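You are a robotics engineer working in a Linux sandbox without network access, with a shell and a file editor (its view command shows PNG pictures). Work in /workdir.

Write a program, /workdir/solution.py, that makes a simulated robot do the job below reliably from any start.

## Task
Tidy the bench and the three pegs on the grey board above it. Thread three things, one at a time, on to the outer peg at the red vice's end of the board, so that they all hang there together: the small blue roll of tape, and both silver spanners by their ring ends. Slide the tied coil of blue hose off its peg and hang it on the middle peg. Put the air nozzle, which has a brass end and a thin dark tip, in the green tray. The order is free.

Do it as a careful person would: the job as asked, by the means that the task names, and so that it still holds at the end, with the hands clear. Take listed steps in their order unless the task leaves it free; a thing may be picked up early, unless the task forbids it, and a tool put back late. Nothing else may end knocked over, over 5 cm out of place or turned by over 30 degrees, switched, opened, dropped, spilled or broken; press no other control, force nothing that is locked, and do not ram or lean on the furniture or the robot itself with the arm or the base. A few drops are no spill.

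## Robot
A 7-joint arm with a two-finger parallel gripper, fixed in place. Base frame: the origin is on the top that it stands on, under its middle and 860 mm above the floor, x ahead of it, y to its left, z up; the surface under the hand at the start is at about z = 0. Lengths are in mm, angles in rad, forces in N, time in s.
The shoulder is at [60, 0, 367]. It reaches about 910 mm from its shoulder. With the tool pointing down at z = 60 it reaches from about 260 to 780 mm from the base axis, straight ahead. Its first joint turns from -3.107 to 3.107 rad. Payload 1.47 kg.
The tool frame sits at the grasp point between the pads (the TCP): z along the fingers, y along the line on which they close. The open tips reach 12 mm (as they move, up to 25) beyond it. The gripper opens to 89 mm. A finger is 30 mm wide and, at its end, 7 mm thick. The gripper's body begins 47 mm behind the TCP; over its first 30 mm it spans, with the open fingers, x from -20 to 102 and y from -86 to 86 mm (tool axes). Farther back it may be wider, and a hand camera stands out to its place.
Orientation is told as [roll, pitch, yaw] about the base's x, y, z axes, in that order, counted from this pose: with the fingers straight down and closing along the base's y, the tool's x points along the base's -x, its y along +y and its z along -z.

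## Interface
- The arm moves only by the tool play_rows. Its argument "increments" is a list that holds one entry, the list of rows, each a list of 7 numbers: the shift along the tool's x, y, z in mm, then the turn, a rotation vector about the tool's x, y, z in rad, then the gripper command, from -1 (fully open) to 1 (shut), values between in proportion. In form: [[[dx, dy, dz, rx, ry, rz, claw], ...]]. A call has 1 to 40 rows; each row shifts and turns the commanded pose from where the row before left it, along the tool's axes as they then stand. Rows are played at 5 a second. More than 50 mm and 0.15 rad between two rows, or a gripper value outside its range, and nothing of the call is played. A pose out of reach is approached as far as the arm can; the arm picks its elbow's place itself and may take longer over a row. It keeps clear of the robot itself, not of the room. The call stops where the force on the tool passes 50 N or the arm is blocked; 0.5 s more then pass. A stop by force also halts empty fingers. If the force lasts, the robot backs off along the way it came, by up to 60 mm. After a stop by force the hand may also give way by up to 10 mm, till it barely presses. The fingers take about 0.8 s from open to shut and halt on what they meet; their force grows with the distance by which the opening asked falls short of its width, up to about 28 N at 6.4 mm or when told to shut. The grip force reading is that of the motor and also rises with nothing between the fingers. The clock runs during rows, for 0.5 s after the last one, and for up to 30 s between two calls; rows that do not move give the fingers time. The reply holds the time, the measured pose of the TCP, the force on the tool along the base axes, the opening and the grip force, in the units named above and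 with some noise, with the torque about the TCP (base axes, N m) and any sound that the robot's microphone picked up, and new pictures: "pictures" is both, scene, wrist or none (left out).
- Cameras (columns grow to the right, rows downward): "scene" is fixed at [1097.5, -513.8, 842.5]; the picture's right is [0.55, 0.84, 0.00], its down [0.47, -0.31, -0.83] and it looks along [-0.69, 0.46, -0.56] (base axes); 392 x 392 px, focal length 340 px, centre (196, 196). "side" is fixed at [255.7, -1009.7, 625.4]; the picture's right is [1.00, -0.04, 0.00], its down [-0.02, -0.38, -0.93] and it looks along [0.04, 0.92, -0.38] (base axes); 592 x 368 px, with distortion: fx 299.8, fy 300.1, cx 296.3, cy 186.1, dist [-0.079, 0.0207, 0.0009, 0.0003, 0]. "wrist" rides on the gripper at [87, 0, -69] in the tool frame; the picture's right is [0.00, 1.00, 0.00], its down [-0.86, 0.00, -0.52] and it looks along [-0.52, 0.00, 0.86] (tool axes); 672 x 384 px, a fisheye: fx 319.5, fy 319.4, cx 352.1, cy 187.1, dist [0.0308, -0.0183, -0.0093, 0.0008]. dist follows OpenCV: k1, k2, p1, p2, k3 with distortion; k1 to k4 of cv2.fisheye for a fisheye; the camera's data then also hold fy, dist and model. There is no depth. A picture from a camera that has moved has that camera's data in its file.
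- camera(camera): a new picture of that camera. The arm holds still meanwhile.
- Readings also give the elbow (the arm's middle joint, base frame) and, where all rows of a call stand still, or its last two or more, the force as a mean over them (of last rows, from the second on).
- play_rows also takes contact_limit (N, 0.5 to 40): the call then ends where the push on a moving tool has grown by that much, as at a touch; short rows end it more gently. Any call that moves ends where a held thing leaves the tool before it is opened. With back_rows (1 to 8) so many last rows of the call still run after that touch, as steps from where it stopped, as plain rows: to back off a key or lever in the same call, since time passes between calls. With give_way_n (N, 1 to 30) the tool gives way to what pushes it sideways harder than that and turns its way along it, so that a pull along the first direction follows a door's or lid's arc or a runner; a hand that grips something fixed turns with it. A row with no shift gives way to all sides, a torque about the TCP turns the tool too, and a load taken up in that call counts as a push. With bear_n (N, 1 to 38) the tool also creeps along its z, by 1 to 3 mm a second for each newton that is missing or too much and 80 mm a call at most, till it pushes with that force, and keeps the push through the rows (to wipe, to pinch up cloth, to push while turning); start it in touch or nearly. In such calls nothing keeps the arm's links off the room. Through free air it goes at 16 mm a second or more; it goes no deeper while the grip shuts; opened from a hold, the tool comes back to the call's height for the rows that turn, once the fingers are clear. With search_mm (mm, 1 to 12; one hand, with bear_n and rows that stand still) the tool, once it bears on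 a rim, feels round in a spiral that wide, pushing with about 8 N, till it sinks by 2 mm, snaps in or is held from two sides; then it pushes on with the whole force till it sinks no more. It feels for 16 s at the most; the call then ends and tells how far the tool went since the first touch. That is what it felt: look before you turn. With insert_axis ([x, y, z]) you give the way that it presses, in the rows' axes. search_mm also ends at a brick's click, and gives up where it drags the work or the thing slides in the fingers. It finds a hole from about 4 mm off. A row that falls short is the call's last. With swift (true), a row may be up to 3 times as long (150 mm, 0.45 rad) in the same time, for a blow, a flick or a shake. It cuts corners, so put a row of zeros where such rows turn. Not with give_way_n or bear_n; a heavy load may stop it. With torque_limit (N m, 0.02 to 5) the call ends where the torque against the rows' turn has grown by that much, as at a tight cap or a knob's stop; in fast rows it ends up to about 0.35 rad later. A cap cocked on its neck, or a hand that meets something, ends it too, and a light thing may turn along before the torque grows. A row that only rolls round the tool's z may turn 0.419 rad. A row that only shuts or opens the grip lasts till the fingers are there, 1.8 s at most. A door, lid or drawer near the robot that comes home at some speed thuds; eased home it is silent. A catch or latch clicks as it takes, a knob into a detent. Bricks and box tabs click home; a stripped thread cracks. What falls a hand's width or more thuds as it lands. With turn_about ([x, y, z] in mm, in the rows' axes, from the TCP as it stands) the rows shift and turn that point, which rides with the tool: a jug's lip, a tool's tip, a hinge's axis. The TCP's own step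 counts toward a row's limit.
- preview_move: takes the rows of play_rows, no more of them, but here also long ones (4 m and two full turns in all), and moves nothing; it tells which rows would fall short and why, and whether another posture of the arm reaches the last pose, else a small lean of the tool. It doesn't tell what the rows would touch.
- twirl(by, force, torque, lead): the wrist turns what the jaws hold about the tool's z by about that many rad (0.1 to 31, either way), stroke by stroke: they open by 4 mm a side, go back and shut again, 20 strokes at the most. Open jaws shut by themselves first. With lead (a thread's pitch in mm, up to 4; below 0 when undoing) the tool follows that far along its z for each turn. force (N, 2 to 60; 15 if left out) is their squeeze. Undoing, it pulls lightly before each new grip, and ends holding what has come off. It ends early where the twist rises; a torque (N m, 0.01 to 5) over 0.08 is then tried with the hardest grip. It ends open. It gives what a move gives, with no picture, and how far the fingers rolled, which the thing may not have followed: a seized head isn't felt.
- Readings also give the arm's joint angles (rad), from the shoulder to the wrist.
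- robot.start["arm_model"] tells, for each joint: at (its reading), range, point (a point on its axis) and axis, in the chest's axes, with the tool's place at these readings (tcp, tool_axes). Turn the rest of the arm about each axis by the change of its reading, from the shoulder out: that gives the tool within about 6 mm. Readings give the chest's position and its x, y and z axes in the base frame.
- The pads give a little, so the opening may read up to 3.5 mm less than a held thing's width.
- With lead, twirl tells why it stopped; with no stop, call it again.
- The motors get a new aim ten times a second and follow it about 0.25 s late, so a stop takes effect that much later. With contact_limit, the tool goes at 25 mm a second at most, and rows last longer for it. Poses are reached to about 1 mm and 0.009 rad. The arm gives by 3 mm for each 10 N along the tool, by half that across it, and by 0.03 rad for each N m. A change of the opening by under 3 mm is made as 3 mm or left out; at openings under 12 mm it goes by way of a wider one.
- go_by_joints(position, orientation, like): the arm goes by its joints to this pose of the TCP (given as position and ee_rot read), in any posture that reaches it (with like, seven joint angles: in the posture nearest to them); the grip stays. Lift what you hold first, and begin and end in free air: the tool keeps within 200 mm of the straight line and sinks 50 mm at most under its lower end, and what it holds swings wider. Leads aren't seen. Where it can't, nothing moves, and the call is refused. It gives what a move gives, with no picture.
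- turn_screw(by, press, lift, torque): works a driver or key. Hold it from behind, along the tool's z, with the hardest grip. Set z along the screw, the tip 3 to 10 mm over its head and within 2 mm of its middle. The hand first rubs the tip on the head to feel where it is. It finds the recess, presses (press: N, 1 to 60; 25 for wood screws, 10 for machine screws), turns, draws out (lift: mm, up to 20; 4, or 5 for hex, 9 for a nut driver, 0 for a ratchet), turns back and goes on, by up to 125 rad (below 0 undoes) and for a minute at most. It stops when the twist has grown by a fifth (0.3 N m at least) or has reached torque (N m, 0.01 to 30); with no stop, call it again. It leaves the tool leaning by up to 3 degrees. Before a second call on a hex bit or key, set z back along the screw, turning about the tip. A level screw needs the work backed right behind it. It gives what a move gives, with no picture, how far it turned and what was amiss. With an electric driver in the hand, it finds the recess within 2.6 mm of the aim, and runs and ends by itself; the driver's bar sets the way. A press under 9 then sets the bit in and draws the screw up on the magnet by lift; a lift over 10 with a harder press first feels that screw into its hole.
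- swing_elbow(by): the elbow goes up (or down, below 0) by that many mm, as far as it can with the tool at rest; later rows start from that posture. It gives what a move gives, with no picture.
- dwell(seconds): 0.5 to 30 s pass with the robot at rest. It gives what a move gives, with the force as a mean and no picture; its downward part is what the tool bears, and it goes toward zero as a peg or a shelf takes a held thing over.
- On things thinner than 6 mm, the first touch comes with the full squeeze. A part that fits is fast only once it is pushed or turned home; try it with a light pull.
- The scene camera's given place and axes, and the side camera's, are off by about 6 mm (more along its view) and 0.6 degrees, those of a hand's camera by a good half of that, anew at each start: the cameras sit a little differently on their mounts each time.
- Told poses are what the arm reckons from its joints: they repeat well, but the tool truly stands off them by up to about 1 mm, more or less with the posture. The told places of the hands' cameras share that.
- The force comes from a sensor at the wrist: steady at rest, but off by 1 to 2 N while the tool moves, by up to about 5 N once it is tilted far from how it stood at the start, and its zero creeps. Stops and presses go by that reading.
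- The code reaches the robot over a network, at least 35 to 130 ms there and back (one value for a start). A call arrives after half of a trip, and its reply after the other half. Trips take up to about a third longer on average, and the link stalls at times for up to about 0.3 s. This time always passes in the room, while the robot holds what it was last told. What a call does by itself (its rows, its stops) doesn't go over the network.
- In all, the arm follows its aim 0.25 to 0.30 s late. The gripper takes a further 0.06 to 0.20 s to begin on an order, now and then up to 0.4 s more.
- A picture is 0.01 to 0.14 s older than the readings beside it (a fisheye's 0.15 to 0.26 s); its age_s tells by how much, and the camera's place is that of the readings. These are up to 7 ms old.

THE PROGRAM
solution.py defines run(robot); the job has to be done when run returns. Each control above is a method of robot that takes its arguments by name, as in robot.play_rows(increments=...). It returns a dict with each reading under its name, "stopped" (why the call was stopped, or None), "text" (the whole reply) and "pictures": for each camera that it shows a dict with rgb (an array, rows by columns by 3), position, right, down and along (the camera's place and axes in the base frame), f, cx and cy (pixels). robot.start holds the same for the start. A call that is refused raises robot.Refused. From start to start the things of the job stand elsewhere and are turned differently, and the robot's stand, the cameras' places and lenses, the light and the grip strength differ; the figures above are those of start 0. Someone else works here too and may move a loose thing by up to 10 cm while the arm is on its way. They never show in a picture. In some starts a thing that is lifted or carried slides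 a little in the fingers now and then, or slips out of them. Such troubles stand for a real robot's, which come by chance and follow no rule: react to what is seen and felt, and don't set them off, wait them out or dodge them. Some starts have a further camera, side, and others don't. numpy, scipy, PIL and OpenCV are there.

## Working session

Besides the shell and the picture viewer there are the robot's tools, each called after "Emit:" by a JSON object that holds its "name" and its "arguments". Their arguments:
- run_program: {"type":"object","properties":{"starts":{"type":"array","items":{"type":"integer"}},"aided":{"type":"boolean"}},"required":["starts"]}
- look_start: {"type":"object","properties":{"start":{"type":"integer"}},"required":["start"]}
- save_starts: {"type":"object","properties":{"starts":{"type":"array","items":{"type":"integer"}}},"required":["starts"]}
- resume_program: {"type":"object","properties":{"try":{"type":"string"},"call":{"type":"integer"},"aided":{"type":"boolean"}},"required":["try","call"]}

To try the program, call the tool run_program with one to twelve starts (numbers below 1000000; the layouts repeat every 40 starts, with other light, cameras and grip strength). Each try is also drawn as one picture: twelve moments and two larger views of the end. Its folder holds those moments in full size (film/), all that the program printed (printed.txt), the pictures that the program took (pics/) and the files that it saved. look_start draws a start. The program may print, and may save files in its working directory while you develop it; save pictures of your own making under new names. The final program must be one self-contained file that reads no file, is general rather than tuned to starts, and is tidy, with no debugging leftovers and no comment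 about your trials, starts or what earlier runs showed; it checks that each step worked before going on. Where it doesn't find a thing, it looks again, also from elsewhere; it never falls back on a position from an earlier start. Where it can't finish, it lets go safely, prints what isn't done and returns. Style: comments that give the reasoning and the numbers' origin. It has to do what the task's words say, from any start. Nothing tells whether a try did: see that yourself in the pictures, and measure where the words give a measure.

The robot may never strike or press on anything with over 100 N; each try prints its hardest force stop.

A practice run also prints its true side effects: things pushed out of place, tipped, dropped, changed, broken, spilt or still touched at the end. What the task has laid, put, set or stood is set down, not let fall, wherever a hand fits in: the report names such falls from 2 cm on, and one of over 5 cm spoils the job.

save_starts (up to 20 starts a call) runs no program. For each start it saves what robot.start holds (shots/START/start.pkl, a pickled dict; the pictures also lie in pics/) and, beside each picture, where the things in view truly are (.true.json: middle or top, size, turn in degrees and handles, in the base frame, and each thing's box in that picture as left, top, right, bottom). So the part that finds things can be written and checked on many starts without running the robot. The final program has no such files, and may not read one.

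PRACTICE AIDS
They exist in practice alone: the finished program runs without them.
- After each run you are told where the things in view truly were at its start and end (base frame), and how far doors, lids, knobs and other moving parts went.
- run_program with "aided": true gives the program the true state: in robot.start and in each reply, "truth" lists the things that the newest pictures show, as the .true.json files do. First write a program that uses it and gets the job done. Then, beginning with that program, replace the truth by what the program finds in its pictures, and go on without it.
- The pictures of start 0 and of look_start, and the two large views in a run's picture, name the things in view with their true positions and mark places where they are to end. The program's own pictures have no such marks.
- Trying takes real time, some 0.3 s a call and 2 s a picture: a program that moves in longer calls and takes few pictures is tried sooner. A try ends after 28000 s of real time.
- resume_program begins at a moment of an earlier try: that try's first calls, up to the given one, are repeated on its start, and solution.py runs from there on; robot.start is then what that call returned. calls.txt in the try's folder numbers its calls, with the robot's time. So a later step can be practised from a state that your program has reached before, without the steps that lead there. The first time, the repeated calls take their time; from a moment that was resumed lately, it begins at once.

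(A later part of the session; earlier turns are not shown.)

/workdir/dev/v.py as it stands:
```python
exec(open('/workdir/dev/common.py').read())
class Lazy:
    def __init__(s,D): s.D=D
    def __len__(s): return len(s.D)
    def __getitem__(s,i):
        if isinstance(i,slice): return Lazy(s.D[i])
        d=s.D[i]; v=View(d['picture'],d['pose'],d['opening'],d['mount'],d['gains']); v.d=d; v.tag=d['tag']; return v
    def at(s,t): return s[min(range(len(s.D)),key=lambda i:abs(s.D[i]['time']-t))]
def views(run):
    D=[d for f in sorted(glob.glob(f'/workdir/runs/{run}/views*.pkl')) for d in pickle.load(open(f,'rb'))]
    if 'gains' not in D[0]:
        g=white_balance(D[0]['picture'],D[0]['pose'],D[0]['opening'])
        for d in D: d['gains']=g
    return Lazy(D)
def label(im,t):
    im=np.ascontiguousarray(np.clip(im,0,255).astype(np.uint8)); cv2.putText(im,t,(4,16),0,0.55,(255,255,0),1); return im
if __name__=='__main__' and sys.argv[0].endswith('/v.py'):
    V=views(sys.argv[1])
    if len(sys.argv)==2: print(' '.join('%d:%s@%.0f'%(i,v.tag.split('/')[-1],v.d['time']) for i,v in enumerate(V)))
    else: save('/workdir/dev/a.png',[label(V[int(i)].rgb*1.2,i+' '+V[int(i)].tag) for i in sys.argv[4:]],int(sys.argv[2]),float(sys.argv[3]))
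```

```bash
cd /workdir && L=runs/044_start224/log.txt; awk '/> tidy_nozzle/ {c++} c>=1' $L | grep -v "carry\|recover\|tidy_nozzle\|> take" | sed 's/stopped in row//; s/the force on the tool changed by as much as was.*F/F/; s/{.*.nozzle.:/nozzle:/; s/, .tray.*//' | cut -c1-170 | head -60; python3 dev/v.py 044_start224
```

```text
 228.1    round [ 770.6 -103.4    0. ] nozzle: ['0.97 [ 772.4 -103. ]/-145']
 245.8    begin() = Way(6.0 cr2.0 end=[ 739.1 -117.1   27.3] z=[ 81.  21. -54.] x15 n=3) 
 246.7    spot nozzle 0.97 [ 772.4 -103. ]/-145 -> 0.97 [ 770.6 -104.2]/-145
 259.4    spot nozzle 0.97 [ 770.6 -104.2]/-145 -> 0.96 [ 771.2 -104.2]/-144
 263.5     stop:  12: F [-0.9  0.  -0.2] at [ 735.3 -119.8   36.2]
 263.5    settle([[ 738.3 -119.    27.3]/16] 1.44) = 10.30 
 266.4   ! take(nozzle ) Failed('the fingers stand 0 mm apart, so they have not got the nozzle')
 295.5    begin() = Way(13.3 cr0.0 end=[763.5 -83.2  28.6] z=[ 20. -28. -94.] x126 n=4 RAKE) 
 296.4    spot nozzle 0.96 [ 771.2 -104.2]/-144 -> 0.97 [ 770.4 -103. ]/-146
 308.3    spot nozzle 0.97 [ 770.4 -103. ]/-146 -> 0.70 [ 770.3 -102.9]/-141
 308.3    > push(nozzle Way(13.3 cr0.0 end=[761.4 -82.5  28.6] z=[ 22. -27. -94.] x129 n=4 RAKE))
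 314.2      stop:  8: F [-0.7  0.4  0.2] at [ 699.9 -133.2   28.7]
 314.2     settle([[ 699.4 -133.    28.6]/129]) = 0.12 
 341.1     round [832.4 -52.4   0. ] nozzle: ['0.98 [819.5 -58.4]/-141']
 367.4    begin() = Way(4.5 cr12.6 end=[815.7 -56.   30.4] z=[ 47.  16. -87.] x-161 n=3) 
 368.2    spot nozzle 0.98 [819.5 -58.4]/-141 -> 0.98 [823.3 -58.5]/-141
 382.9    spot nozzle 0.98 [823.3 -58.5]/-141 -> 0.77 [824.6 -57.6]/-141
 386.7     stop:  11: F [-0.6  0.2 -0.1] at [815.3 -56.7  47.9]
 386.7    settle([[820.7 -55.1  30.4]/-161] 1.71) = 19.23 
 386.7   ! take(nozzle ) Failed('the fingers came down on something beside the nozzle')
 417.6    begin() = Way(8.6 cr11.9 end=[785.2   5.9  26.6] z=[ 73. -36. -57.] x-26 n=4 RAKE) 
 418.4    spot nozzle 0.77 [824.6 -57.6]/-141 -> 0.98 [820.7 -57.8]/-141
 432.6    spot nozzle 0.98 [820.7 -57.8]/-141 -> 0.86 [818.2 -60. ]/-141
 432.6    > push(nozzle Way(8.6 cr11.9 end=[778.4   3.2  26.6] z=[ 74. -36. -57.] x-26 n=4 RAKE))
 436.3      stop:  11: the arm was blocked; the commanded pose is now the  F [-0.7 -0.2 -0.8] at [872.3 -41.2  41.9]
 436.3     settle([[880.7 -46.7  26.6]/-26]) = 15.30 
 436.3    ! push(nozzle Way(8.6 cr11.9 end=[778.4   3.2  26.6] z=[ 74. -36. -57.] x-26 n=4 RAKE)) Failed('the fingers came down on something behind the nozzle')
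 436.3   ! take(nozzle ) Failed('the fingers came down on something behind the nozzle')
 467.9    begin() = Way(8.0 cr9.1 end=[733.  -23.8  26.6] z=[ 52. -64. -57.] x-51 n=4 RAKE) 
 468.8    spot nozzle 0.86 [818.2 -60. ]/-141 -> 0.98 [821.2 -56.9]/-141
 483.3    spot nozzle 0.98 [821.2 -56.9]/-141 -> 0.61 [820.5 -58.7]/-140
 483.3    > push(nozzle Way(8.0 cr9.1 end=[734.6 -24.1  26.6] z=[ 53. -63. -57.] x-50 n=4 RAKE))
 486.2      stop:  7: F [-1.4  0.2 -0.3] at [784.  -79.9  51.4]
 486.2     settle([[ 803.5 -105.8   26.6]/-50]) = 24.80 
 486.2    ! push(nozzle Way(8.0 cr9.1 end=[734.6 -24.1  26.6] z=[ 53. -63. -57.] x-50 n=4 RAKE)) Failed('the fingers came down on something behind the nozzle')
 486.2   ! take(nozzle ) Failed('the fingers came down on something behind the nozzle')
 520.5    begin() = Way(6.7 cr11.4 end=[816.6 -56.3  30.4] z=[ 47.  17. -87.] x20 n=3) 
 521.3    spot nozzle 0.61 [820.5 -58.7]/-140 -> 0.98 [820.2 -58. ]/-141
 533.5    spot nozzle 0.98 [820.2 -58. ]/-141 -> 0.96 [819.3 -59.5]/-142
 537.2     stop:  11: F [-0.5 -0.1  0.5] at [811.5 -58.3  45.3]
 537.2    settle([[815.5 -57.1  30.4]/18] 1.71) = 16.63 
 537.2   ! take(nozzle ) Failed('the fingers came down on something beside the nozzle')
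 564.2    begin() = Way(7.9 cr14.6 end=[780.5   4.3  26.6] z=[ 73. -37. -57.] x-27 n=4 RAKE) 
 565.1    spot nozzle 0.96 [819.3 -59.5]/-142 -> 0.99 [820.7 -57.8]/-141
 578.9    spot nozzle 0.99 [820.7 -57.8]/-141 -> 0.83 [818.7 -61. ]/-142
 578.9    > push(nozzle Way(7.9 cr14.6 end=[780.2   3.   26.6] z=[ 73. -37. -57.] x-27 n=4 RAKE))
 582.1      stop:  10: the arm was blocked; the commanded pose is now the  F [-0.7 -0.6 -0.4] at [867.4 -39.2  45.9]
 582.1     settle([[881.5 -49.   26.6]/-27]) = 19.30 
 582.1    ! push(nozzle Way(7.9 cr14.6 end=[780.2   3.   26.6] z=[ 73. -37. -57.] x-27 n=4 RAKE)) Failed('the fingers came down on something behind the nozzle')
 582.1   ! take(nozzle ) Failed('the fingers came down on something behind the nozzle')
 588.4   stop:  16: the arm was blocked; the commanded pose is now the  F [-0.7 -0.2 -0.6] at [810.6 -41.3 127.7]
 590.3   stop:  2: the arm was blocked; the commanded pose is now the m F [-0.6 -0.2 -0.4] at [810.5 -40.8 128.5]
 592.1   stop:  2: the arm was blocked (hand on something outside); the F [-0.4 -0.3 -0.3] at [810.4 -41.3 129.5]
 601.1  > hang(spanner 1)
 601.1   > choose_peg()
 615.5    begin() = Way(0.0 cr0.0 end=[ 438.3 -175.4   26.3] z=[   0.    0. -100.] x89 n=3) 
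 616.4    spot spanner 0.94 [ 438.2 -195.4]/89 -> 0.94 [ 436.7 -198.2]/90
 629.0    spot spanner 0.94 [ 436.7 -198.2]/90 -> 0.91 [ 437.1 -198.9]/90
 635.8     stop:  8: F [-0.4  0.   0.5] at [ 437.6 -178.3   24.8]
 635.8    settle([[ 437.3 -178.9   26.3]/90] 1.53) = 0.07 
0:find_board@1 1:find_board@17 2:find_board@24 3:measure_peg@31 4:measure_peg@37 5:measure_peg@46 6:measure_peg@50 7:measure_peg@64 8:measure_peg@71 9:measure_peg@74 10:look_at_coil@86 11:look_at_coil@90 12:move_coil@114 13:look_at_coil@129 14:look_at_coil@132 15:survey@144 16:survey@152 17:survey@162 18:survey@170 19:survey@184 20:survey@194 21:take@209 22:take@218 23:take@228 24:take@247 25:take@259 26:take@296 27:take@308 28:push@341 29:take@368 30:take@383 31:take@418 32:take@433 33:take@469 34:take@483 35:take@521 36:take@534 37:take@565 38:take@579 39:take@616 40:take@629 41:take@643 42:thread@660 43:hang@704 44:take@725 45:take@739 46:push@777 47:take@792 48:take@806 49:take@821 50:thread@845 51:hang@886 52:take@902 53:take@913 54:take@928 55:thread@948 56:hang@988 57:look_at_coil@1019 58:look_at_coil@1024 59:take@1042 60:take@1071 61:take@1085 62:take@1111 63:take@1124 64:take@1156 65:take@1168 66:take@1201 67:take@1214 68:take@1265 69:take@1279 70:hang@1327
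```

```bash
cd /workdir && L=runs/044_start219/log.txt; sed -n '18,105p' $L | grep -v "carry\|recover" | sed 's/stopped in row//; s/the force on the tool changed by as much as was.*F/F/; s/{.*.nozzle.:/nozzle:/; s/, .tray.*//' | cut -c1-150 | head -58; python3 dev/v.py 044_start219 | cut -c1-900
```

```text
 211.6    settle([[627.8  83.6  26.3]/-143] 1.53) = 0.47 
 218.6    grip nozzle True w 14.4 f 27.7 moved [-0.6 -0.2  0. ] [ 0.  -0.  -0.1]
 226.5   begin() = Way(0.0 cr0.0 end=[706.6 -44.5  29.3] z=[   0.    0. -100.] x-128 n=3) 
 227.3   spot tray 0.87 [707.1 -44.2]/94 -> 0.81 [704.5 -46.2]/93
 237.7   spot tray 0.81 [704.5 -46.2]/93 -> 0.84 [703.8 -45.3]/94
 239.2   grip nozzle True w 14.4 f 28.2 moved [-0.7 -0.  -0. ] [-0.  -0.   0.1]
 244.5    stop:  8: F [-0.3 -0.1  0.1] at [704.2 -46.4  31. ]
 244.5   settle([[702.8 -46.2  29.3]/-128]) = 1.73 
 260.4    round [703.8 -45.3   0. ] nozzle: ['0.88 [705.1 -51.4]/50']
 260.4   nozzle_in_tray() = True cpu5
 260.4  > hang(spanner 1)
 260.4   > choose_peg()
 260.4   > take(spanner )
 272.1    begin() = Way(0.0 cr0.0 end=[512.  211.   26.3] z=[   0.    0. -100.] x-12 n=3) 
 273.6    spot spanner 0.92 [492.4 215.2]/-12 -> 0.95 [492.5 215.4]/-12
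 286.2    spot spanner 0.95 [492.5 215.4]/-12 -> 0.95 [491.2 215.2]/-12
 292.6     stop:  7: F [ 0.1  0.  -0.1] at [510.2 210.6  25.2]
 292.6    settle([[510.8 210.9  26.3]/-12] 1.53) = 0.47 
 299.8    fit_ring() = [0.71 [-19.2   1.   26.3]/0] 
 299.8    grip spanner True w 13.1 f 28.2 moved [0.8 1.  0. ] [0. 0. 0.]
 303.6   > thread(52.50)
 321.7    begin() = Way(0.0 cr0.0 end=[518.4 580.3 405.7] z=[  0. 100.  -0.] x89 n=12 back190/14) 
 322.6    fit_ring() = [0.79 [-19.2   0.2  26.3]/0] 
 322.6    grip spanner True w 13.1 f 28.1 moved [ 0.  -0.8  0. ] [0. 0. 0.]
 330.4    stop:  12: F [-2.8 -5.2 -0.8] at [519.  504.  419.5]
 343.5    fit_ring() = [0.79 [-18.3  -0.2  26.6]/0] 
 343.5    grip spanner True w 13.1 f 27.6 moved [ 0.9 -0.4  0.3] [ 0. -1.  0.]
 351.6    stop:  14: F [-2.7 -4.5 -0.8] at [518.6 502.1 420.5]
 365.0    fit_ring() = [0.79 [-18.3   0.   26.6]/0] 
 365.0    grip spanner True w 13.1 f 27.6 moved [0.  0.2 0. ] [0. 0. 0.]
 373.2    stop:  14: F [-2.6 -4.7 -0.8] at [518.9 501.7 420.2]
 385.8   ! thread(52.50) Failed('the spanner does not go on to the peg')
 385.8  ! hang(spanner 1) Failed('the spanner does not go on to the peg')
 387.4   > lay_aside()
 400.3    begin() = Way(0.0 cr0.0 end=[498.7  13.3  26.3] z=[   1.   -1. -100.] x135 n=3) 
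 415.0     stop:  8: F [ 0.  -0.3 -0.7] at [498.8  13.3  27.1]
 415.0    settle([[498.7  13.3  26.3]/135]) = 0.84 
 420.8  > hang(spanner 1)
 434.3   spanners_hanging() = 0 
 434.3   tape_hanging() = 0 
 434.3   > take(spanner )
 452.4    begin() = Way(0.0 cr0.0 end=[497.9  14.1  26.3] z=[   0.    0. -100.] x135 n=3) 
 453.2    spot spanner 0.00 [512.   0.]/135 -> 0.94 [511.5  -0.9]/136
 465.9    spot spanner 0.94 [511.5  -0.9]/136 -> 0.91 [513.2  -1.6]/136
 471.4     stop:  2: F [-0.3  0.   0.2] at [499.8  12.6  34.1]
 471.4    settle([[498.9  12.4  26.3]/136] 1.53) = 9.37 
 474.8   ! take(spanner ) Failed('the fingers stand 0 mm apart, so they have not got the spanner')
 474.8  ! hang(spanner 1) Failed('the fingers stand 0 mm apart, so they have not got the spanner')
 488.9  > hang(spanner 1)
 488.9   > take(spanner )
 503.6    begin() = Way(5.3 cr0.0 end=[474.7 -40.9  22.8] z=[   0.    0. -100.] x46 n=4 RAKE) 
 504.4    spot spanner 0.91 [513.2  -1.6]/136 -> 0.87 [541.  -53.3]/135
 514.5    begin() = Way(0.0 cr0.0 end=[526.7 -39.3  26.3] z=[   0.    0. -100.] x135 n=3) 
 515.3    spot spanner 0.87 [541.  -53.3]/135 -> 0.92 [540.6 -55. ]/135
 528.5    spot spanner 0.92 [540.6 -55. ]/135 -> 0.90 [541.8 -55.9]/135
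 535.2     stop:  8: F [-0.3 -0.3  0. ] at [528.5 -43.4  25.2]
 535.2    settle([[527.6 -41.8  26.3]/135] 1.53) = 0.47 
 542.2    fit_ring() = [0.72 [-18.2  -0.2  26.3]/0] 
0:find_board@1 1:find_board@15 2:find_board@21 3:find_board@26 4:measure_peg@32 5:measure_peg@37 6:measure_peg@44 7:measure_peg@48 8:measure_peg@55 9:measure_peg@62 10:measure_peg@65 11:look_at_coil@76 12:look_at_coil@81 13:move_coil@105 14:look_at_coil@120 15:look_at_coil@123 16:survey@133 17:survey@142 18:survey@151 19:survey@158 20:survey@168 21:survey@178 22:take@194 23:take@206 24:take@219 25:tidy_nozzle@227 26:tidy_nozzle@238 27:tidy_nozzle@239 28:nozzle_in_tray@260 29:take@274 30:take@286 31:take@300 32:thread@323 33:thread@344 34:thread@365 35:hang@434 36:take@453 37:take@466 38:take@504 39:take@515 40:take@528 41:take@542 42:thread@558 43:thread@575 44:thread@593 45:hang@654 46:take@676 47:take@688 48:take@702 49:thread@720 50:thread@735 51:thread@750 52:hang@822 53:take@841 54:take@855 55:take@869 56:thread@887 57:thread@908 58:thread@931 59:hang@1000 60:take@1018 61:take@1031 
```

```bash
cd /workdir; ls; wc -l src/*; ls runs 2>/dev/null | tail -5; ls -d */ | head -50
```

```text
__pycache__
dev
pics
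runs
shots
solution.py
src
start0
    93 src/10_head.py
   126 src/20_model.py
   198 src/30_arm.py
   123 src/40_view.py
   189 src/50_board.py
   369 src/60_bench.py
   198 src/70_grips.py
   702 src/80_job.py
  1998 total
044_start221
044_start222
044_start223
044_start224
044_start225
__pycache__/
dev/
pics/
runs/
shots/
src/
start0/
```

```bash
cd /workdir; cat src/10_head.py src/30_arm.py
```

```text
"""Tidies the bench: moves the hose coil, hangs the spanners and the tape, puts the nozzle in the tray.

Everything is found with the hand's camera. Lengths are in mm, angles in rad unless a name or a
comment says degrees, forces in N. The sizes of things were measured in rectified pictures.
"""
import heapq
import itertools

import cv2
import numpy as np
from scipy import ndimage, optimize
from scipy.spatial.transform import Rotation

UP = np.array([0.0, 0.0, 1.0])
TOOL_AT_ZERO = np.diag([-1.0, 1.0, -1.0])  # the tool's axes where roll, pitch and yaw read zero
DEG = np.pi / 180


class Failed(Exception):
    """A step did not work; its text says what was seen or felt."""


class Missing(Failed):
    """A thing was looked for everywhere and not found."""


# ---------------------------------------------------------------------------------- geometry

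def unit(v):
    v = np.asarray(v, float)
    return v / np.linalg.norm(v, axis=-1, keepdims=True)


def heading(angle):
    return np.array([np.cos(angle), np.sin(angle), 0.0])


def bearing(v):
    return np.arctan2(v[1], v[0])


def turn(vector):
    return Rotation.from_rotvec(vector).as_matrix()


def turn_between(a, b):
    """The rotation vector, in the axes a, that brings a to b."""
    return Rotation.from_matrix(a.T @ b).as_rotvec()


def tool_axes(z, x):
    """The tool's axes (as columns) with the fingers along z and the camera on the side of x."""
    z = unit(z)
    x = unit(x - z * np.dot(x, z))
    return np.column_stack([x, np.cross(z, x), z])


def roll_pitch_yaw(axes):
    """The tool's orientation as the robot takes it; the roll is what remains, so a level tool is no trouble."""
    m = axes @ TOOL_AT_ZERO
    yaw, pitch = bearing(m[:, 0]), np.arctan2(-m[2, 0], np.hypot(m[0, 0], m[1, 0]))
    rest = turn([0, -pitch, 0]) @ turn([0, 0, -yaw]) @ m
    return [float(np.arctan2(rest[2, 1], rest[1, 1])), float(pitch), float(yaw)]


def compose(a, b):
    """The pose b, given in the frame a, in the frame that a is given in; a pose is (position, axes)."""
    return a[0] + a[1] @ b[0], a[1] @ b[1]


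def invert(pose):
    return -pose[1].T @ pose[0], pose[1].T


def moved(pose, shift):
    return pose[0] + shift, pose[1]


def between(a, b, step, angle):
    """Poses from a (left out) to b in a straight line, at most step and angle apart."""
    shift, spin = b[0] - a[0], turn_between(a[1], b[1])
    n = max(1, int(np.ceil(max(np.linalg.norm(shift) / step, np.linalg.norm(spin) / angle))))
    return [(a[0] + shift * k / n, a[1] @ turn(spin * k / n)) for k in range(1, n + 1)]


def through(poses, step, angle):
    return [pose for a, b in zip(poses, poses[1:]) for pose in between(a, b, step, angle)]


def circle(centre, radius, e1, e2, n=48):
    a = np.arange(n)[:, None] * 2 * np.pi / n
    return centre + radius * (np.cos(a) * e1 + np.sin(a) * e2)


# ------------------------------------------------------------------------------------ moving

NO_LOAD = np.zeros((0, 4))


class Arm:
    """Moves the robot and remembers its last reading."""

    def __init__(self, robot):
        self.robot = robot
        self.reading = robot.start
        self.model = Kinematics(robot.start)
        self.random = np.random.default_rng(0)
        self.claw = -1.0
        self.load = NO_LOAD   # spheres round what the hand carries
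        self.bumps = []       # where the tool was bound for when it met something in what seemed free air
        self.risk = None      # a function that gives the chance of losing a load that falls at these points

    @property
    def pose(self):
        angles = Rotation.from_euler("xyz", self.reading["ee_rot"])
        return np.array(self.reading["position"], float), angles.as_matrix() @ TOOL_AT_ZERO

    @property
    def joints(self):
        return np.array(self.reading["joint angles"], float)

    @property
    def opening(self):
        return self.reading["width"]

    @property
    def force(self):
        return np.array(self.reading["force"], float)

    def hand(self):
        return np.vstack([hand_spheres(self.opening), self.load])

    def play(self, rows, **options):
        """Plays the rows; returns why they were stopped, or None."""
        for first in range(0, len(rows), 40):
            self.reading = self.robot.play_rows(increments=[rows[first:first + 40]], **options)
            if self.reading["stopped"]:
                return self.reading["stopped"]
        return None

    def follow(self, poses, step=30.0, angle=0.12, **options):
        """Goes through the poses in straight lines; a row lasts 0.2 s, so step sets the speed."""
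        rows, (position, axes) = [], self.pose
        for to, to_axes in through([self.pose] + list(poses), step, angle):
            rows.append([*map(float, axes.T @ (to - position)), *map(float, turn_between(axes, to_axes)), self.claw])
            position, axes = to, to_axes
        return self.play(rows, **options)

    def go(self, poses, **options):
        """As follow, through what should be free air."""
        stopped = self.follow(poses, **options)
        if stopped:
            raise Failed(stopped)
        if np.linalg.norm(self.pose[0] - poses[-1][0]) > 8:
            raise Failed("the arm fell short of its aim")

    def retrace(self, path, **options):
        """Goes back to the start of a path from wherever on it the tool stands."""
        def off(k):
            a, b = path[k][0], path[k + 1][0]
            share = np.clip((self.pose[0] - a) @ (b - a) / max((b - a) @ (b - a), 1e-6), 0, 1)
            return np.linalg.norm(a + share * (b - a) - self.pose[0])

        self.go(path[min(range(len(path) - 1), key=off)::-1], **options)

    def touch(self, shift, step, limit):
        """Creeps by that shift; True if it met something on the way."""
        return bool(self.follow([moved(self.pose, shift)], step=step, contact_limit=limit))

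    def rest(self, **options):
        self.play([[0.0] * 6 + [self.claw]], **options)

    def set_opening(self, opening):
        self.claw = float(np.clip(1 - 2 * opening / OPEN, -1, 1))
        self.rest()
        return self.opening

    def shut(self):
        """Shuts by 5 mm at a time: at full speed, a finger that rode up on something would strike a blow."""
        self.claw = 1.0
        self.play([[0.0] * 6 + [float(1 - 2 * opening / OPEN)] for opening in np.arange(self.opening - 5, 12, -5)]
                  + [[0.0] * 6 + [self.claw]])
        return self.opening

    def effort(self, a, b):
        """The lengths of straight lines in joint space; a load is kept over the open bench where that can be."""
        length = np.linalg.norm(b - a, axis=-1)
        if not len(self.load):
            return length
        risks = [self.risk(self.model.forward(a + share * (b - a))[0]) for share in np.arange(0.05, 1, 0.1)]
        return length * (1 + 12 * np.mean(risks, 0))

    def postures(self, poses, room, hand=None, seeds=120):
        """Ways to go through the poses in straight lines, best first.

        Each is (cost, posture at the first pose, posture at the last). They are solved at the last pose, the
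        hardest one, and traced back from there.
        """
        model, hand = self.model, self.hand() if hand is None else hand
        q = self.random.uniform(model.low, model.high, (seeds, 7))
        q[:seeds // 4] = np.clip(self.joints + self.random.normal(0, 0.4, (seeds // 4, 7)), model.low, model.high)
        q[0] = self.joints
        q, alive = model.inverse(poses[-1], q, 40)
        q = last = q[alive]
        gap, slack, jerk = np.full(len(q), np.inf), np.full(len(q), np.inf), np.zeros(len(q))
        for pose in [poses[-1]] + through(poses[::-1], 30, 0.12):
            if not len(q):
                return []
            before = q
            q, alive = model.inverse(pose, q, 4)
            gap = np.minimum(gap, model.clearance(q, hand, room))
            slack = np.minimum(slack, np.minimum(q - model.low, model.high - q).min(1))
            jerk = np.maximum(jerk, np.abs(q - before).max(1))  # large near a singular posture
            alive &= (gap > 0) & (slack > 1e-3)
            q, last, gap, slack, jerk = (x[alive] for x in (q, last, gap, slack, jerk))
        if not len(q):
            return []
        elbow_z = model.forward(q)[3][3][:, 2]
        cost = (0.25 * self.effort(self.joints, q) + np.maximum(0, 40 - gap) / 15
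                + 6 * np.maximum(0, 0.25 - slack) + 6 * np.maximum(0, jerk - 0.2) - elbow_z / 200)
        return [(cost[i], q[i], last[i]) for i in np.argsort(cost) if model.wrist_margin(q[[i]]) > 0]

    def route(self, goal, room):
        """Postures that lead to the goal by straight lines in joint space, or None."""
        model, hand, here = self.model, self.hand(), self.joints

        def gaps(q):
            return np.minimum(model.clearance(q, hand, room), 20 + 100 * model.wrist_margin(q))

        ends = gaps(np.array([here, goal]))

        def free(a, b):
            q = np.linspace(a, b, int(np.abs(b - a).max() / 0.05) + 2)
            # 20 mm of gap are asked for, less only while leaving or nearing a tight end.
            need = np.minimum(20, np.minimum(ends[0] - 3 + 40 * np.abs(q - here).max(1),
                                             ends[1] - 3 + 40 * np.abs(q - goal).max(1)))
            return (gaps(q) > need).all()

        vias = here + self.random.uniform(0, 1, (600, 1)) * (goal - here)
        vias += self.random.normal(0, 1, (600, 7)) * self.random.uniform(0.15, 0.9, (600, 1))
        vias = np.clip(vias, model.low, model.high)
        efforts = 0.5 + self.effort(here, vias) + self.effort(vias, goal)  # a bend has to be worth its while
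        direct = free(here, goal)
        if direct:
            worthwhile = efforts < self.effort(here, goal)
            vias, efforts = vias[worthwhile], efforts[worthwhile]
        vias = vias[np.argsort(efforts)]
        vias = vias[gaps(vias) > 35] if len(vias) else vias
        leaving, nearing = [], []
        for via in vias[:60]:
            leaves, nears = free(here, via), free(via, goal)
            if leaves and nears:
                return [via, goal]
            leaving += [via] * bool(leaves)
            nearing += [via] * bool(nears)
        if direct:
            return [goal]
        for a, b in itertools.product(leaving[:6], nearing[:6]):
            if free(a, b):
                return [a, b, goal]
        return None

    def swing(self, goal):
        """Goes along a straight line in joint space; False if the arm refuses or strays from it.

        Over a long step go_by_joints may choose another posture and sweep wide, so the steps are short.
        Each takes about a second, so shorter ones still carry a load gently.
        """
        step = 0.2 if len(self.load) else 0.35
        for q in np.linspace(self.joints, goal, int(np.abs(goal - self.joints).max() / step) + 2)[1:]:
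            tcp, tool = (x[0] for x in self.model.forward(q)[:2])
            try:
                self.reading = self.robot.go_by_joints(position=tcp.tolist(), orientation=roll_pitch_yaw(tool),
                                                       like=q.tolist())
            except self.robot.Refused:
                return False
            if self.reading["stopped"]:
                if self.opening > 3:  # nothing has slipped out, so something stood in the way
                    self.bumps.append(tcp)
                raise Failed(self.reading["stopped"])
            if np.abs(self.joints - q).max() > 0.4:
                return False
        return True

    def travel(self, postures, room):
        """Goes to the first of these postures that a free route leads to; False if there is none."""
        for _, goal, _ in postures[:24:3]:
            route = self.route(goal, room)
            if route and all(self.swing(q) for q in route):
                return True
        return False
```

```bash
cd /workdir; sed -n 1,360p src/80_job.py
```

```text
# ------------------------------------------------------------------------------------ the job

SURE_OF_RING = 0.62
TO_HANG = {SPANNER: 2, TAPE: 1}


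class Worker:
    """Knows the room, plans the arm's ways through it and backs out of those that fail."""

    def __init__(self, robot):
        self.arm = Arm(robot)
        self.eye = Eye(self.arm)
        self.board = None
        self.coil = None       # its centre and the level direction into the board
        self.way = None        # the way that the tool is on, if it has left free air
        self.blocked = []      # the tool's poses where ways were given up

    def room(self, low=False, near=False):
        """The gaps of spheres to the room: low lets them down to the bench, near between the pegs."""
        def gaps(centres, radii):
            if self.board:
                ahead = self.board.gaps(centres, near)
            elif self.coil:
                ahead = (self.coil[0] - centres) @ self.coil[1] - 90
            else:  # nothing is known yet, so the arm stays about as close as it started
                ahead = 470 - np.linalg.norm(centres[..., :2], axis=-1)
            floor = np.where(radii > 15, 0, -99) if low else TRANSIT_Z  # fingers and loads may touch the bench
            bumps = [np.linalg.norm(centres - bump, axis=-1) - 20 for bump in self.arm.bumps]
            return np.minimum.reduce([ahead, centres[..., 2] - floor, *bumps]) - radii
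        return gaps

    def visit(self, pose, near=False):
        """Goes to a pose in free air; False if it cannot be reached."""
        room, self.way = self.room(near=near), None
        return self.arm.travel(self.arm.postures([pose], room), room)

    def choose(self, ways, room, clutter=None, surcharge=lambda way: 0, enough=5):
        """The best few of the ways that the arm can go, best first; nearness to clutter only costs.

        The surcharge takes long to work out, so only the most promising ways are asked for it.
        """
        queue, bare = [], len(hand_spheres(OPEN))
        for way in ways:
            centres, radii = way.spheres()
            if min(room(centres, radii).min(), clear_of_stand(centres, radii).min()) > 0:
                # Fingers, hand and load count by themselves, or a close neighbour of the thing would hide all else.
                part = np.where(np.arange(len(radii)) < bare, radii > 8, 2)
                fingers, way.crowded, load = (crowding(clutter, centres[:, part == k], radii[part == k])
                                              for k in range(3))
                cost = way.cost + way.crowded + 0.6 * fingers + 0.3 * load + 6 * sum(map(way.passes, self.blocked))
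                heapq.heappush(queue, (cost, len(queue), way, False))
        good = []
        while queue and len(good) < enough:
            cost, number, way, asked = heapq.heappop(queue)
            if not asked:
                heapq.heappush(queue, (cost + surcharge(way), number, way, True))
                continue
            way.postures = self.arm.postures(way.path, room, way.hand, seeds=40)
            if way.postures:
                centres, radii = self.arm.model.spheres(way.postures[0][2], way.hand)
                links = slice(Kinematics.FOREARM.start, Kinematics.HAND)
                crowded = crowding(clutter, centres[:, links], radii[links])
                way.crowded = max(way.crowded, crowded)
                good.append((cost + way.postures[0][0] + crowded, way))
        return [way for _, way in sorted(good, key=lambda g: g[0])]

    def begin(self, ways, room):
        """Goes to the start of the first of these ways that can be come to, and gives that way."""
        self.way = None
        for way in ways:
            if self.arm.travel(self.arm.postures(way.path, room, way.hand, seeds=200) or way.postures, self.room()):
                self.way = way
                return way
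        raise Failed("the arm has no way there")

    def let_go(self, opening):
        self.arm.set_opening(opening)
        self.arm.load = NO_LOAD


class BoardWorker(Worker):
    """Finds the board and its pegs, and moves the coil."""

    def find_coil(self):
        self.coil = find_coil(self.eye.look())
        self.arm.set_opening(8)  # open fingers would stand in the way near the pegs
        axis = self.arm.model.shoulder * [1, 1, 0]
        first = bearing(self.arm.pose[0] - axis)
        for (height, pitch), aside in itertools.product(((680, 20), (560, 0)), (0, 65, -65, 130, -130, 180)):
            azimuth = first + aside * DEG
            place = axis + 270 * heading(azimuth) + height * UP
            if not self.coil and self.visit(camera_pose(place, azimuth, pitch * DEG)):
                self.coil = find_coil(self.eye.look())
        if not self.coil:
            raise Failed("the coil is not to be seen")

    def find_board(self):
        """The coil shows where the board is; the free pegs stand in a row with it."""
        self.find_coil()
        views = []
        for aside, back, up in ((0, 260, 200), (240, 230, 160), (110, 250, 210), (0, 230, 150), (-110, 250, 210),
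                                (-240, 260, 160)):
            centre, into = self.coil
            place = centre + aside * np.cross(into, UP) - back * into + up * UP
            if not self.visit(camera_pose(place, bearing(into), 12 * DEG)):
                continue
            views.append(self.eye.look())
            self.coil = refit_coil(views, centre, into, 25)[:2]
            for other in views[:-1]:
                pegs = pegs_beside([other, views[-1]], *self.coil)[:2]
                if len(pegs) == 2 and np.linalg.norm(pegs[1] + self.coil[0] - 2 * pegs[0]) < 100:  # evenly spaced
                    (middle, outer), into, _, misses = fit_pegs(views, pegs, self.coil[1], self.eye.mount)
                    if min(map(len, misses)) > 1:  # one sighting does not tell how far off a peg is
                        self.board = Board([2 * middle - outer, middle, outer], into)
                        return self.measure_peg(2, views)
        raise Failed("the two free pegs are not to be seen")

    def measure_peg(self, index, views=()):
        """Looks at an outer peg from close by and from several sides, which also gives the camera's mount."""
        board, close = self.board, []
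        self.arm.set_opening(8)
        # Rolled about its line of sight, the camera shows by how much it sits off its told place.
        for aside, up, roll in ((-40, 20, 0), (-35, 45, 0), (-25, 30, -90), (0, 40, 0), (25, 30, 90), (35, 45, 0),
                                (40, 20, 0), (0, 30, 60), (0, 30, -60), (-20, 25, 0), (20, 25, 0)):
            azimuth = bearing(board.into) + aside * DEG
            sight = heading(azimuth) * np.cos(up * DEG) - UP * np.sin(up * DEG)
            axes = turn(sight * roll * DEG) @ camera_pose(0, azimuth - aside * DEG / 2 * (not roll), (up - 20) * DEG)[1]
            if len(close) < 7 and self.visit((board.bends[index] - 140 * sight - axes @ CAMERA, axes), near=True):
                close.append(self.eye.look())
        bends, into, mount, misses = fit_pegs([*views, *close], board.bends[[1, index]], board.into, None)
        if sum(miss < 1.5 for miss in misses[1]) < 3:
            raise Failed("the peg could not be measured")
        row = [2 * bends[0] - bends[1], *bends]  # the third peg stands as far off on the other side
        self.board, self.eye.mount = Board(row if index == 2 else row[::-1], into), mount

    def look_at_coil(self):
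        """Measures the coil from two sides; gives the peg that it hangs on, or None."""
        (centre, _), views, into = self.coil, [], self.board.into
        for aside, back in ((0, 190), (25, 190), (-25, 190), (45, 170), (-45, 170)):
            azimuth = bearing(into) + aside * DEG
            if len(views) < 2 and self.visit(camera_pose(centre - back * heading(azimuth) + 110 * UP, azimuth, 0)):
                views.append(self.eye.look())
        for bend in sorted(self.board.bends, key=lambda bend: np.linalg.norm(bend - centre)):
            guess = bend + into * ROD_LENGTH / 2 - UP * COIL_SAG
            *coil, quality = refit_coil(views, *refit_coil(views, guess, into, 30)[:2])
            if quality > 0.7 and np.linalg.norm(coil[0] - guess) < ROD_LENGTH / 2 + 8:
                self.coil = tuple(coil)
                return int(np.argmin(np.linalg.norm(self.board.bends - bend, axis=1)))
        return None

    def ways_for_coil(self, hung):
        """Ways that grip the coil, lift it off its peg, and bring it round and down to that centre."""
        (centre, normal), into = self.coil, self.board.into
        # It hangs by the inside of its top turn; 28 mm higher, a peg's tip passes well inside it.
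        lift = 28 * UP
        out, before = (c + lift - into * ((c - self.board.bends[1]) @ into + 55) for c in (centre, hung))
        stations = (centre - 110 * into, centre, centre + lift, out, before, hung + lift, hung, hung - 110 * into)
        # The bundle is gripped at a side, where the coil's weight cannot tip it, and just off the ties.
        for at, pitch, yaw in itertools.product((25, -25, 155, 205), (0, 20, -20, 40), (0, 20, -20)):
            radial = np.cross(normal, UP) * np.cos(at * DEG) + UP * np.sin(at * DEG)
            axes = tool_axes(normal, UP - radial * radial[2]) @ turn([yaw * DEG, 0, 0]) @ turn([0, -pitch * DEG, 0])
            path = [(station + COIL_RADIUS * radial - 10 * axes[:, 2], axes) for station in stations]
            yield Way(abs(pitch) / 20 + abs(yaw) / 10, path, hand_spheres(44), opening=44, before=before)

    def back_off(self):
        """Makes the way out a straight one from the board, which leaves what hangs there alone."""
        depth = (self.arm.pose[0] - self.board.bends[1]) @ self.board.into
        self.way.path = [moved(self.arm.pose, -max(depth + 85, 20) * self.board.into), self.arm.pose]

    def move_coil(self):
        arm, room = self.arm, self.room(near=True)
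        peg = self.look_at_coil()
        if peg == 1:
            return
        if peg is None:
            raise Failed("the coil is on no peg")
        hung = self.board.bends[1] + self.board.into * ROD_LENGTH / 2 - UP * COIL_SAG
        arm.set_opening(44)
        way = self.begin(self.choose(self.ways_for_coil(hung), room), room)
        try:
            arm.go(way.path[1:2], step=8, contact_limit=4)
            if not 3 < arm.set_opening(0) < 16:
                raise Failed("the fingers missed the coil")
            arm.go(way.path[2:5], step=6, contact_limit=5)
            self.hang_coil(way)
        except Failed:
            if arm.claw > 0.99 and arm.opening > 3:  # still held, so it goes back to where it hung
                arm.retrace(way.path[1:7], step=6, contact_limit=8)
            raise
        finally:
            self.let_go(way.opening)
            self.back_off()
        arm.retrace(way.path, step=12)
        self.coil = (hung, self.board.into)
        if self.look_at_coil() != 1:
            raise Failed("the coil is not seen on the middle peg")

    def hang_coil(self, way):
        """From before the middle peg, brings the held coil over its tip and lowers it till it rests."""
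        arm, slid = self.arm, np.zeros(3)
        for _ in range(3):
            now, _, quality = refit_coil([self.eye.look()], way.before + slid, self.coil[1], 25)
            slid = now - way.before if quality > 0.4 else slid
            path = [moved(pose, -slid) for pose in (way.path[4], way.path[5], moved(way.path[6], 8 * UP))]
            if not arm.follow(path, step=5, contact_limit=4):
                if arm.touch(-22 * UP, 1.2, 2) and arm.opening > 3:
                    return
            if arm.opening < 3:
                raise Failed("the coil has slipped out of the fingers")
            arm.retrace(way.path[4:5] + path, step=6)
        raise Failed("the coil did not come to rest on the middle peg")


class BenchWorker(BoardWorker):
    """Finds the things on the bench, takes them up and puts them down."""

    def __init__(self, robot):
        super().__init__(robot)
        self.bench = Bench()
        self.arm.risk = self.bench.risk
        self.seen = {kind: [] for kind in KINDS}      # the things on the bench, the next to take first
        self.glimpses = {kind: [] for kind in KINDS}  # poor likenesses where the mat was bare before
        self.searches = dict.fromkeys(KINDS, 0)       # how often the whole bench was searched in vain
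        self.lost_at = {}                            # where each kind of thing was last known to be
        self.fell_at = dict.fromkeys(KINDS)          # where one has last slipped out of the fingers
        self.studied = []                            # the places that have been looked at from all round
        self.missed = []                             # the places of things that a grip did not get
        self.shape = self.held = None                # what the hand holds, and its frame in the tool's
        self.nozzle_laid = False                     # whether the hand has set it down in the tray

    def forget(self, kind, thing):
        self.seen[kind] = [other for other in self.seen[kind] if not thing.overlaps(other)]

    def scan(self):
        """Looks, notes all that shows on the bench, and forgets what has left bare mat in its place."""
        if not self.shape and self.arm.claw > -1:
            self.arm.set_opening(OPEN)  # which takes the fingers out of the middle of the picture
        view = self.eye.look()
        self.bench.add(view)
        bare = material(view, "bare") * view.shows()
        for kind in KINDS:
            self.seen[kind] = [thing for thing in self.seen[kind] if view.sample(bare, thing.points).mean() < 0.85]
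            for thing in self.bench.find(view, kind, self.fell_at[kind]):
                if thing.sure and all(thing.rank > rival.rank for rival in self.seen[kind] if thing.overlaps(rival)):
                    self.forget(kind, thing)
                    self.seen[kind] = sorted(self.seen[kind] + [thing], key=lambda thing: -thing.rank)
                elif kind in self.lost_at and thing.distance(self.lost_at[kind]) < 350 and self.bench.was_bare(thing):
                    self.glimpses[kind].append(thing)

    def survey(self, enough, aside=0.0):
        """Looks over the bench, round the robot from the board on, till enough() says so."""
        axis = self.arm.model.shoulder * [1, 1, 0]
        first = bearing(self.board.into if self.board else self.arm.pose[0] - axis)
        sense = np.sign(np.cross(self.board.into, self.board.across)[2]) if self.board else 1
        for k, turned in enumerate((45, 90, 135, 0, -45, 180, -90, -135)):
            if k >= 3 and enough():
                break
            azimuth = first + sense * (turned * DEG + aside)
            # The camera looks 31 degrees back toward the robot; the fingers lean out to make up for it.
            for radius, pitch in ((400, 80), (620, 60))[::-1 if k % 2 else 1]:
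                places = (axis + (radius - nearer) * heading(azimuth) + 490 * UP for nearer in (0, 80, 160))
                if any(self.visit(camera_pose(place, azimuth, pitch * DEG)) for place in places):
                    self.scan()

    def look_round(self, point, enough):
        """Looks down at a place of the bench, from up to three sides, till enough() says so."""
        outward, looks = bearing(point - self.arm.model.shoulder), 0
        for back, aside in ((0, 0), (150, 0), (100, 170), (100, -170), (250, 100), (250, -100), (330, 0), (-150, 0)):
            place = point * [1, 1, 0] + turn(UP * outward) @ [-back, aside, 420]
            pitch = 70 * DEG - np.arctan2(back, 420)
            if any(self.visit(camera_pose(place, outward + yaw * DEG, pitch)) for yaw in (0, 50, -50)):
                self.scan()
                looks += 1
                if enough() or looks == 3:
                    break

    def locate(self, kind):
        """The next thing of that kind to take; if none is known, it is looked for.

        One that has fallen may lie partly on something, where it is a poor likeness of itself. That will
        do if nothing better turns up on the whole bench and two views show it in the same place.
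        """
        self.glimpses[kind] = []
        if not self.seen[kind] and kind in self.lost_at:
            self.look_round(self.lost_at[kind], lambda: self.seen[kind])
        while not self.seen[kind]:
            pairs = itertools.combinations(sorted(self.glimpses[kind], key=lambda thing: -thing.score), 2)
            twice = [a for a, b in pairs if a.distance(b.place) < 6]
            if twice and self.searches[kind]:
                self.seen[kind] = twice[:1]
            elif self.searches[kind] < 2:
                self.survey(lambda: self.seen[kind], 22 * DEG * self.searches[kind])
                self.searches[kind] += not self.seen[kind]
            else:
                raise Missing(f"no {kind.name} is to be seen on the bench")
        return self.seen[kind][0]

    def spot(self, view, kind):
        """Finds the next thing to take again, which may have been moved by 10 cm; notes and gives it, or None."""
        self.bench.add(view)
        was = self.seen[kind].pop(0)
        self.lost_at[kind] = was.place
        found = [thing for thing in self.bench.find(view, kind, self.fell_at[kind], was.place, 130)
                 if thing.sure or thing.distance(was.place) < 10]  # in its old place, a part will do
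        if not found:
            return None
        thing = min(found, key=lambda thing: thing.distance(was.place))
        if thing.distance(was.place) < 10 and thing.frame[1][:, 0] @ was.frame[1][:, 0] < -0.98 and thing.score < was.score:
            # End for end in its old place: with one end hidden, the better likeness tells which is which.
            thing = Thing(was.shape, was.score, refine(view, was.shape, was.frame, telling=self.bench.telling)[1])
        self.forget(kind, thing)
        self.seen[kind].insert(0, thing)
        return thing

    def clutter(self, without=None):
        """The gaps of spheres to what stands on the bench, but for that thing."""
        known = [thing for things in self.seen.values() for thing in things]
        unknown = self.bench.clutter(known)
        return lambda centres, radii: np.minimum.reduce(
            [unknown(centres)] + [gaps_to(thing, centres) for thing in known if thing is not without]) - radii

    def aim(self, way, kind, allowed, hidden):
        """Looks, and corrects a way to where its thing lies now; False if that is far off.

        If more than that share of the thing is hidden, the picture cannot tell and the way stays.
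        """
        view, was = self.eye.look(), self.seen[kind][0]
        if 1 - in_sight(view, was.points).mean() > hidden:
            return True
        now = self.spot(view, kind)
        if now is None or now.shape is not was.shape:
            return False
        change = displacement(was.shape, was.frame, now.frame)
        if now.distance(was.place) > allowed or abs(bearing(change[1][:, 0])) > 8 * DEG:
            return False
        way.path[1:] = [compose(change, pose) for pose in way.path[1:]]
        return True

    def come_to(self, kind, plan):
        """Goes down to just above a thing, on one of the ways that plan(thing, tight) gives with their room.

        Someone may move the thing meanwhile, so it is looked at from the top of the way and again from close by.
        """
        for _ in range(7):
            thing = self.locate(kind)
            tight = any(thing.distance(place) < 100 for place in self.studied)
            ways, room = plan(thing, tight)
            if not tight and (not ways or ways[0].crowded > 1.5 or any(map(ways[0].passes, self.blocked))):
                self.studied.append(thing.place)  # more views cut the clutter down to its true size
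                self.look_round(thing.place, lambda: False)
                continue
            if not ways:  # it may be a look-alike; if not, the next search finds it again
                self.forget(kind, thing)
            way = self.begin(ways, room)
            if self.aim(way, kind, 6, hidden=0.4):
                if not self.shape:
                    self.arm.set_opening(way.opening)
                self.arm.go(way.path[1:2], step=10, contact_limit=5)
                if self.aim(way, kind, 9, hidden=0.6):
```

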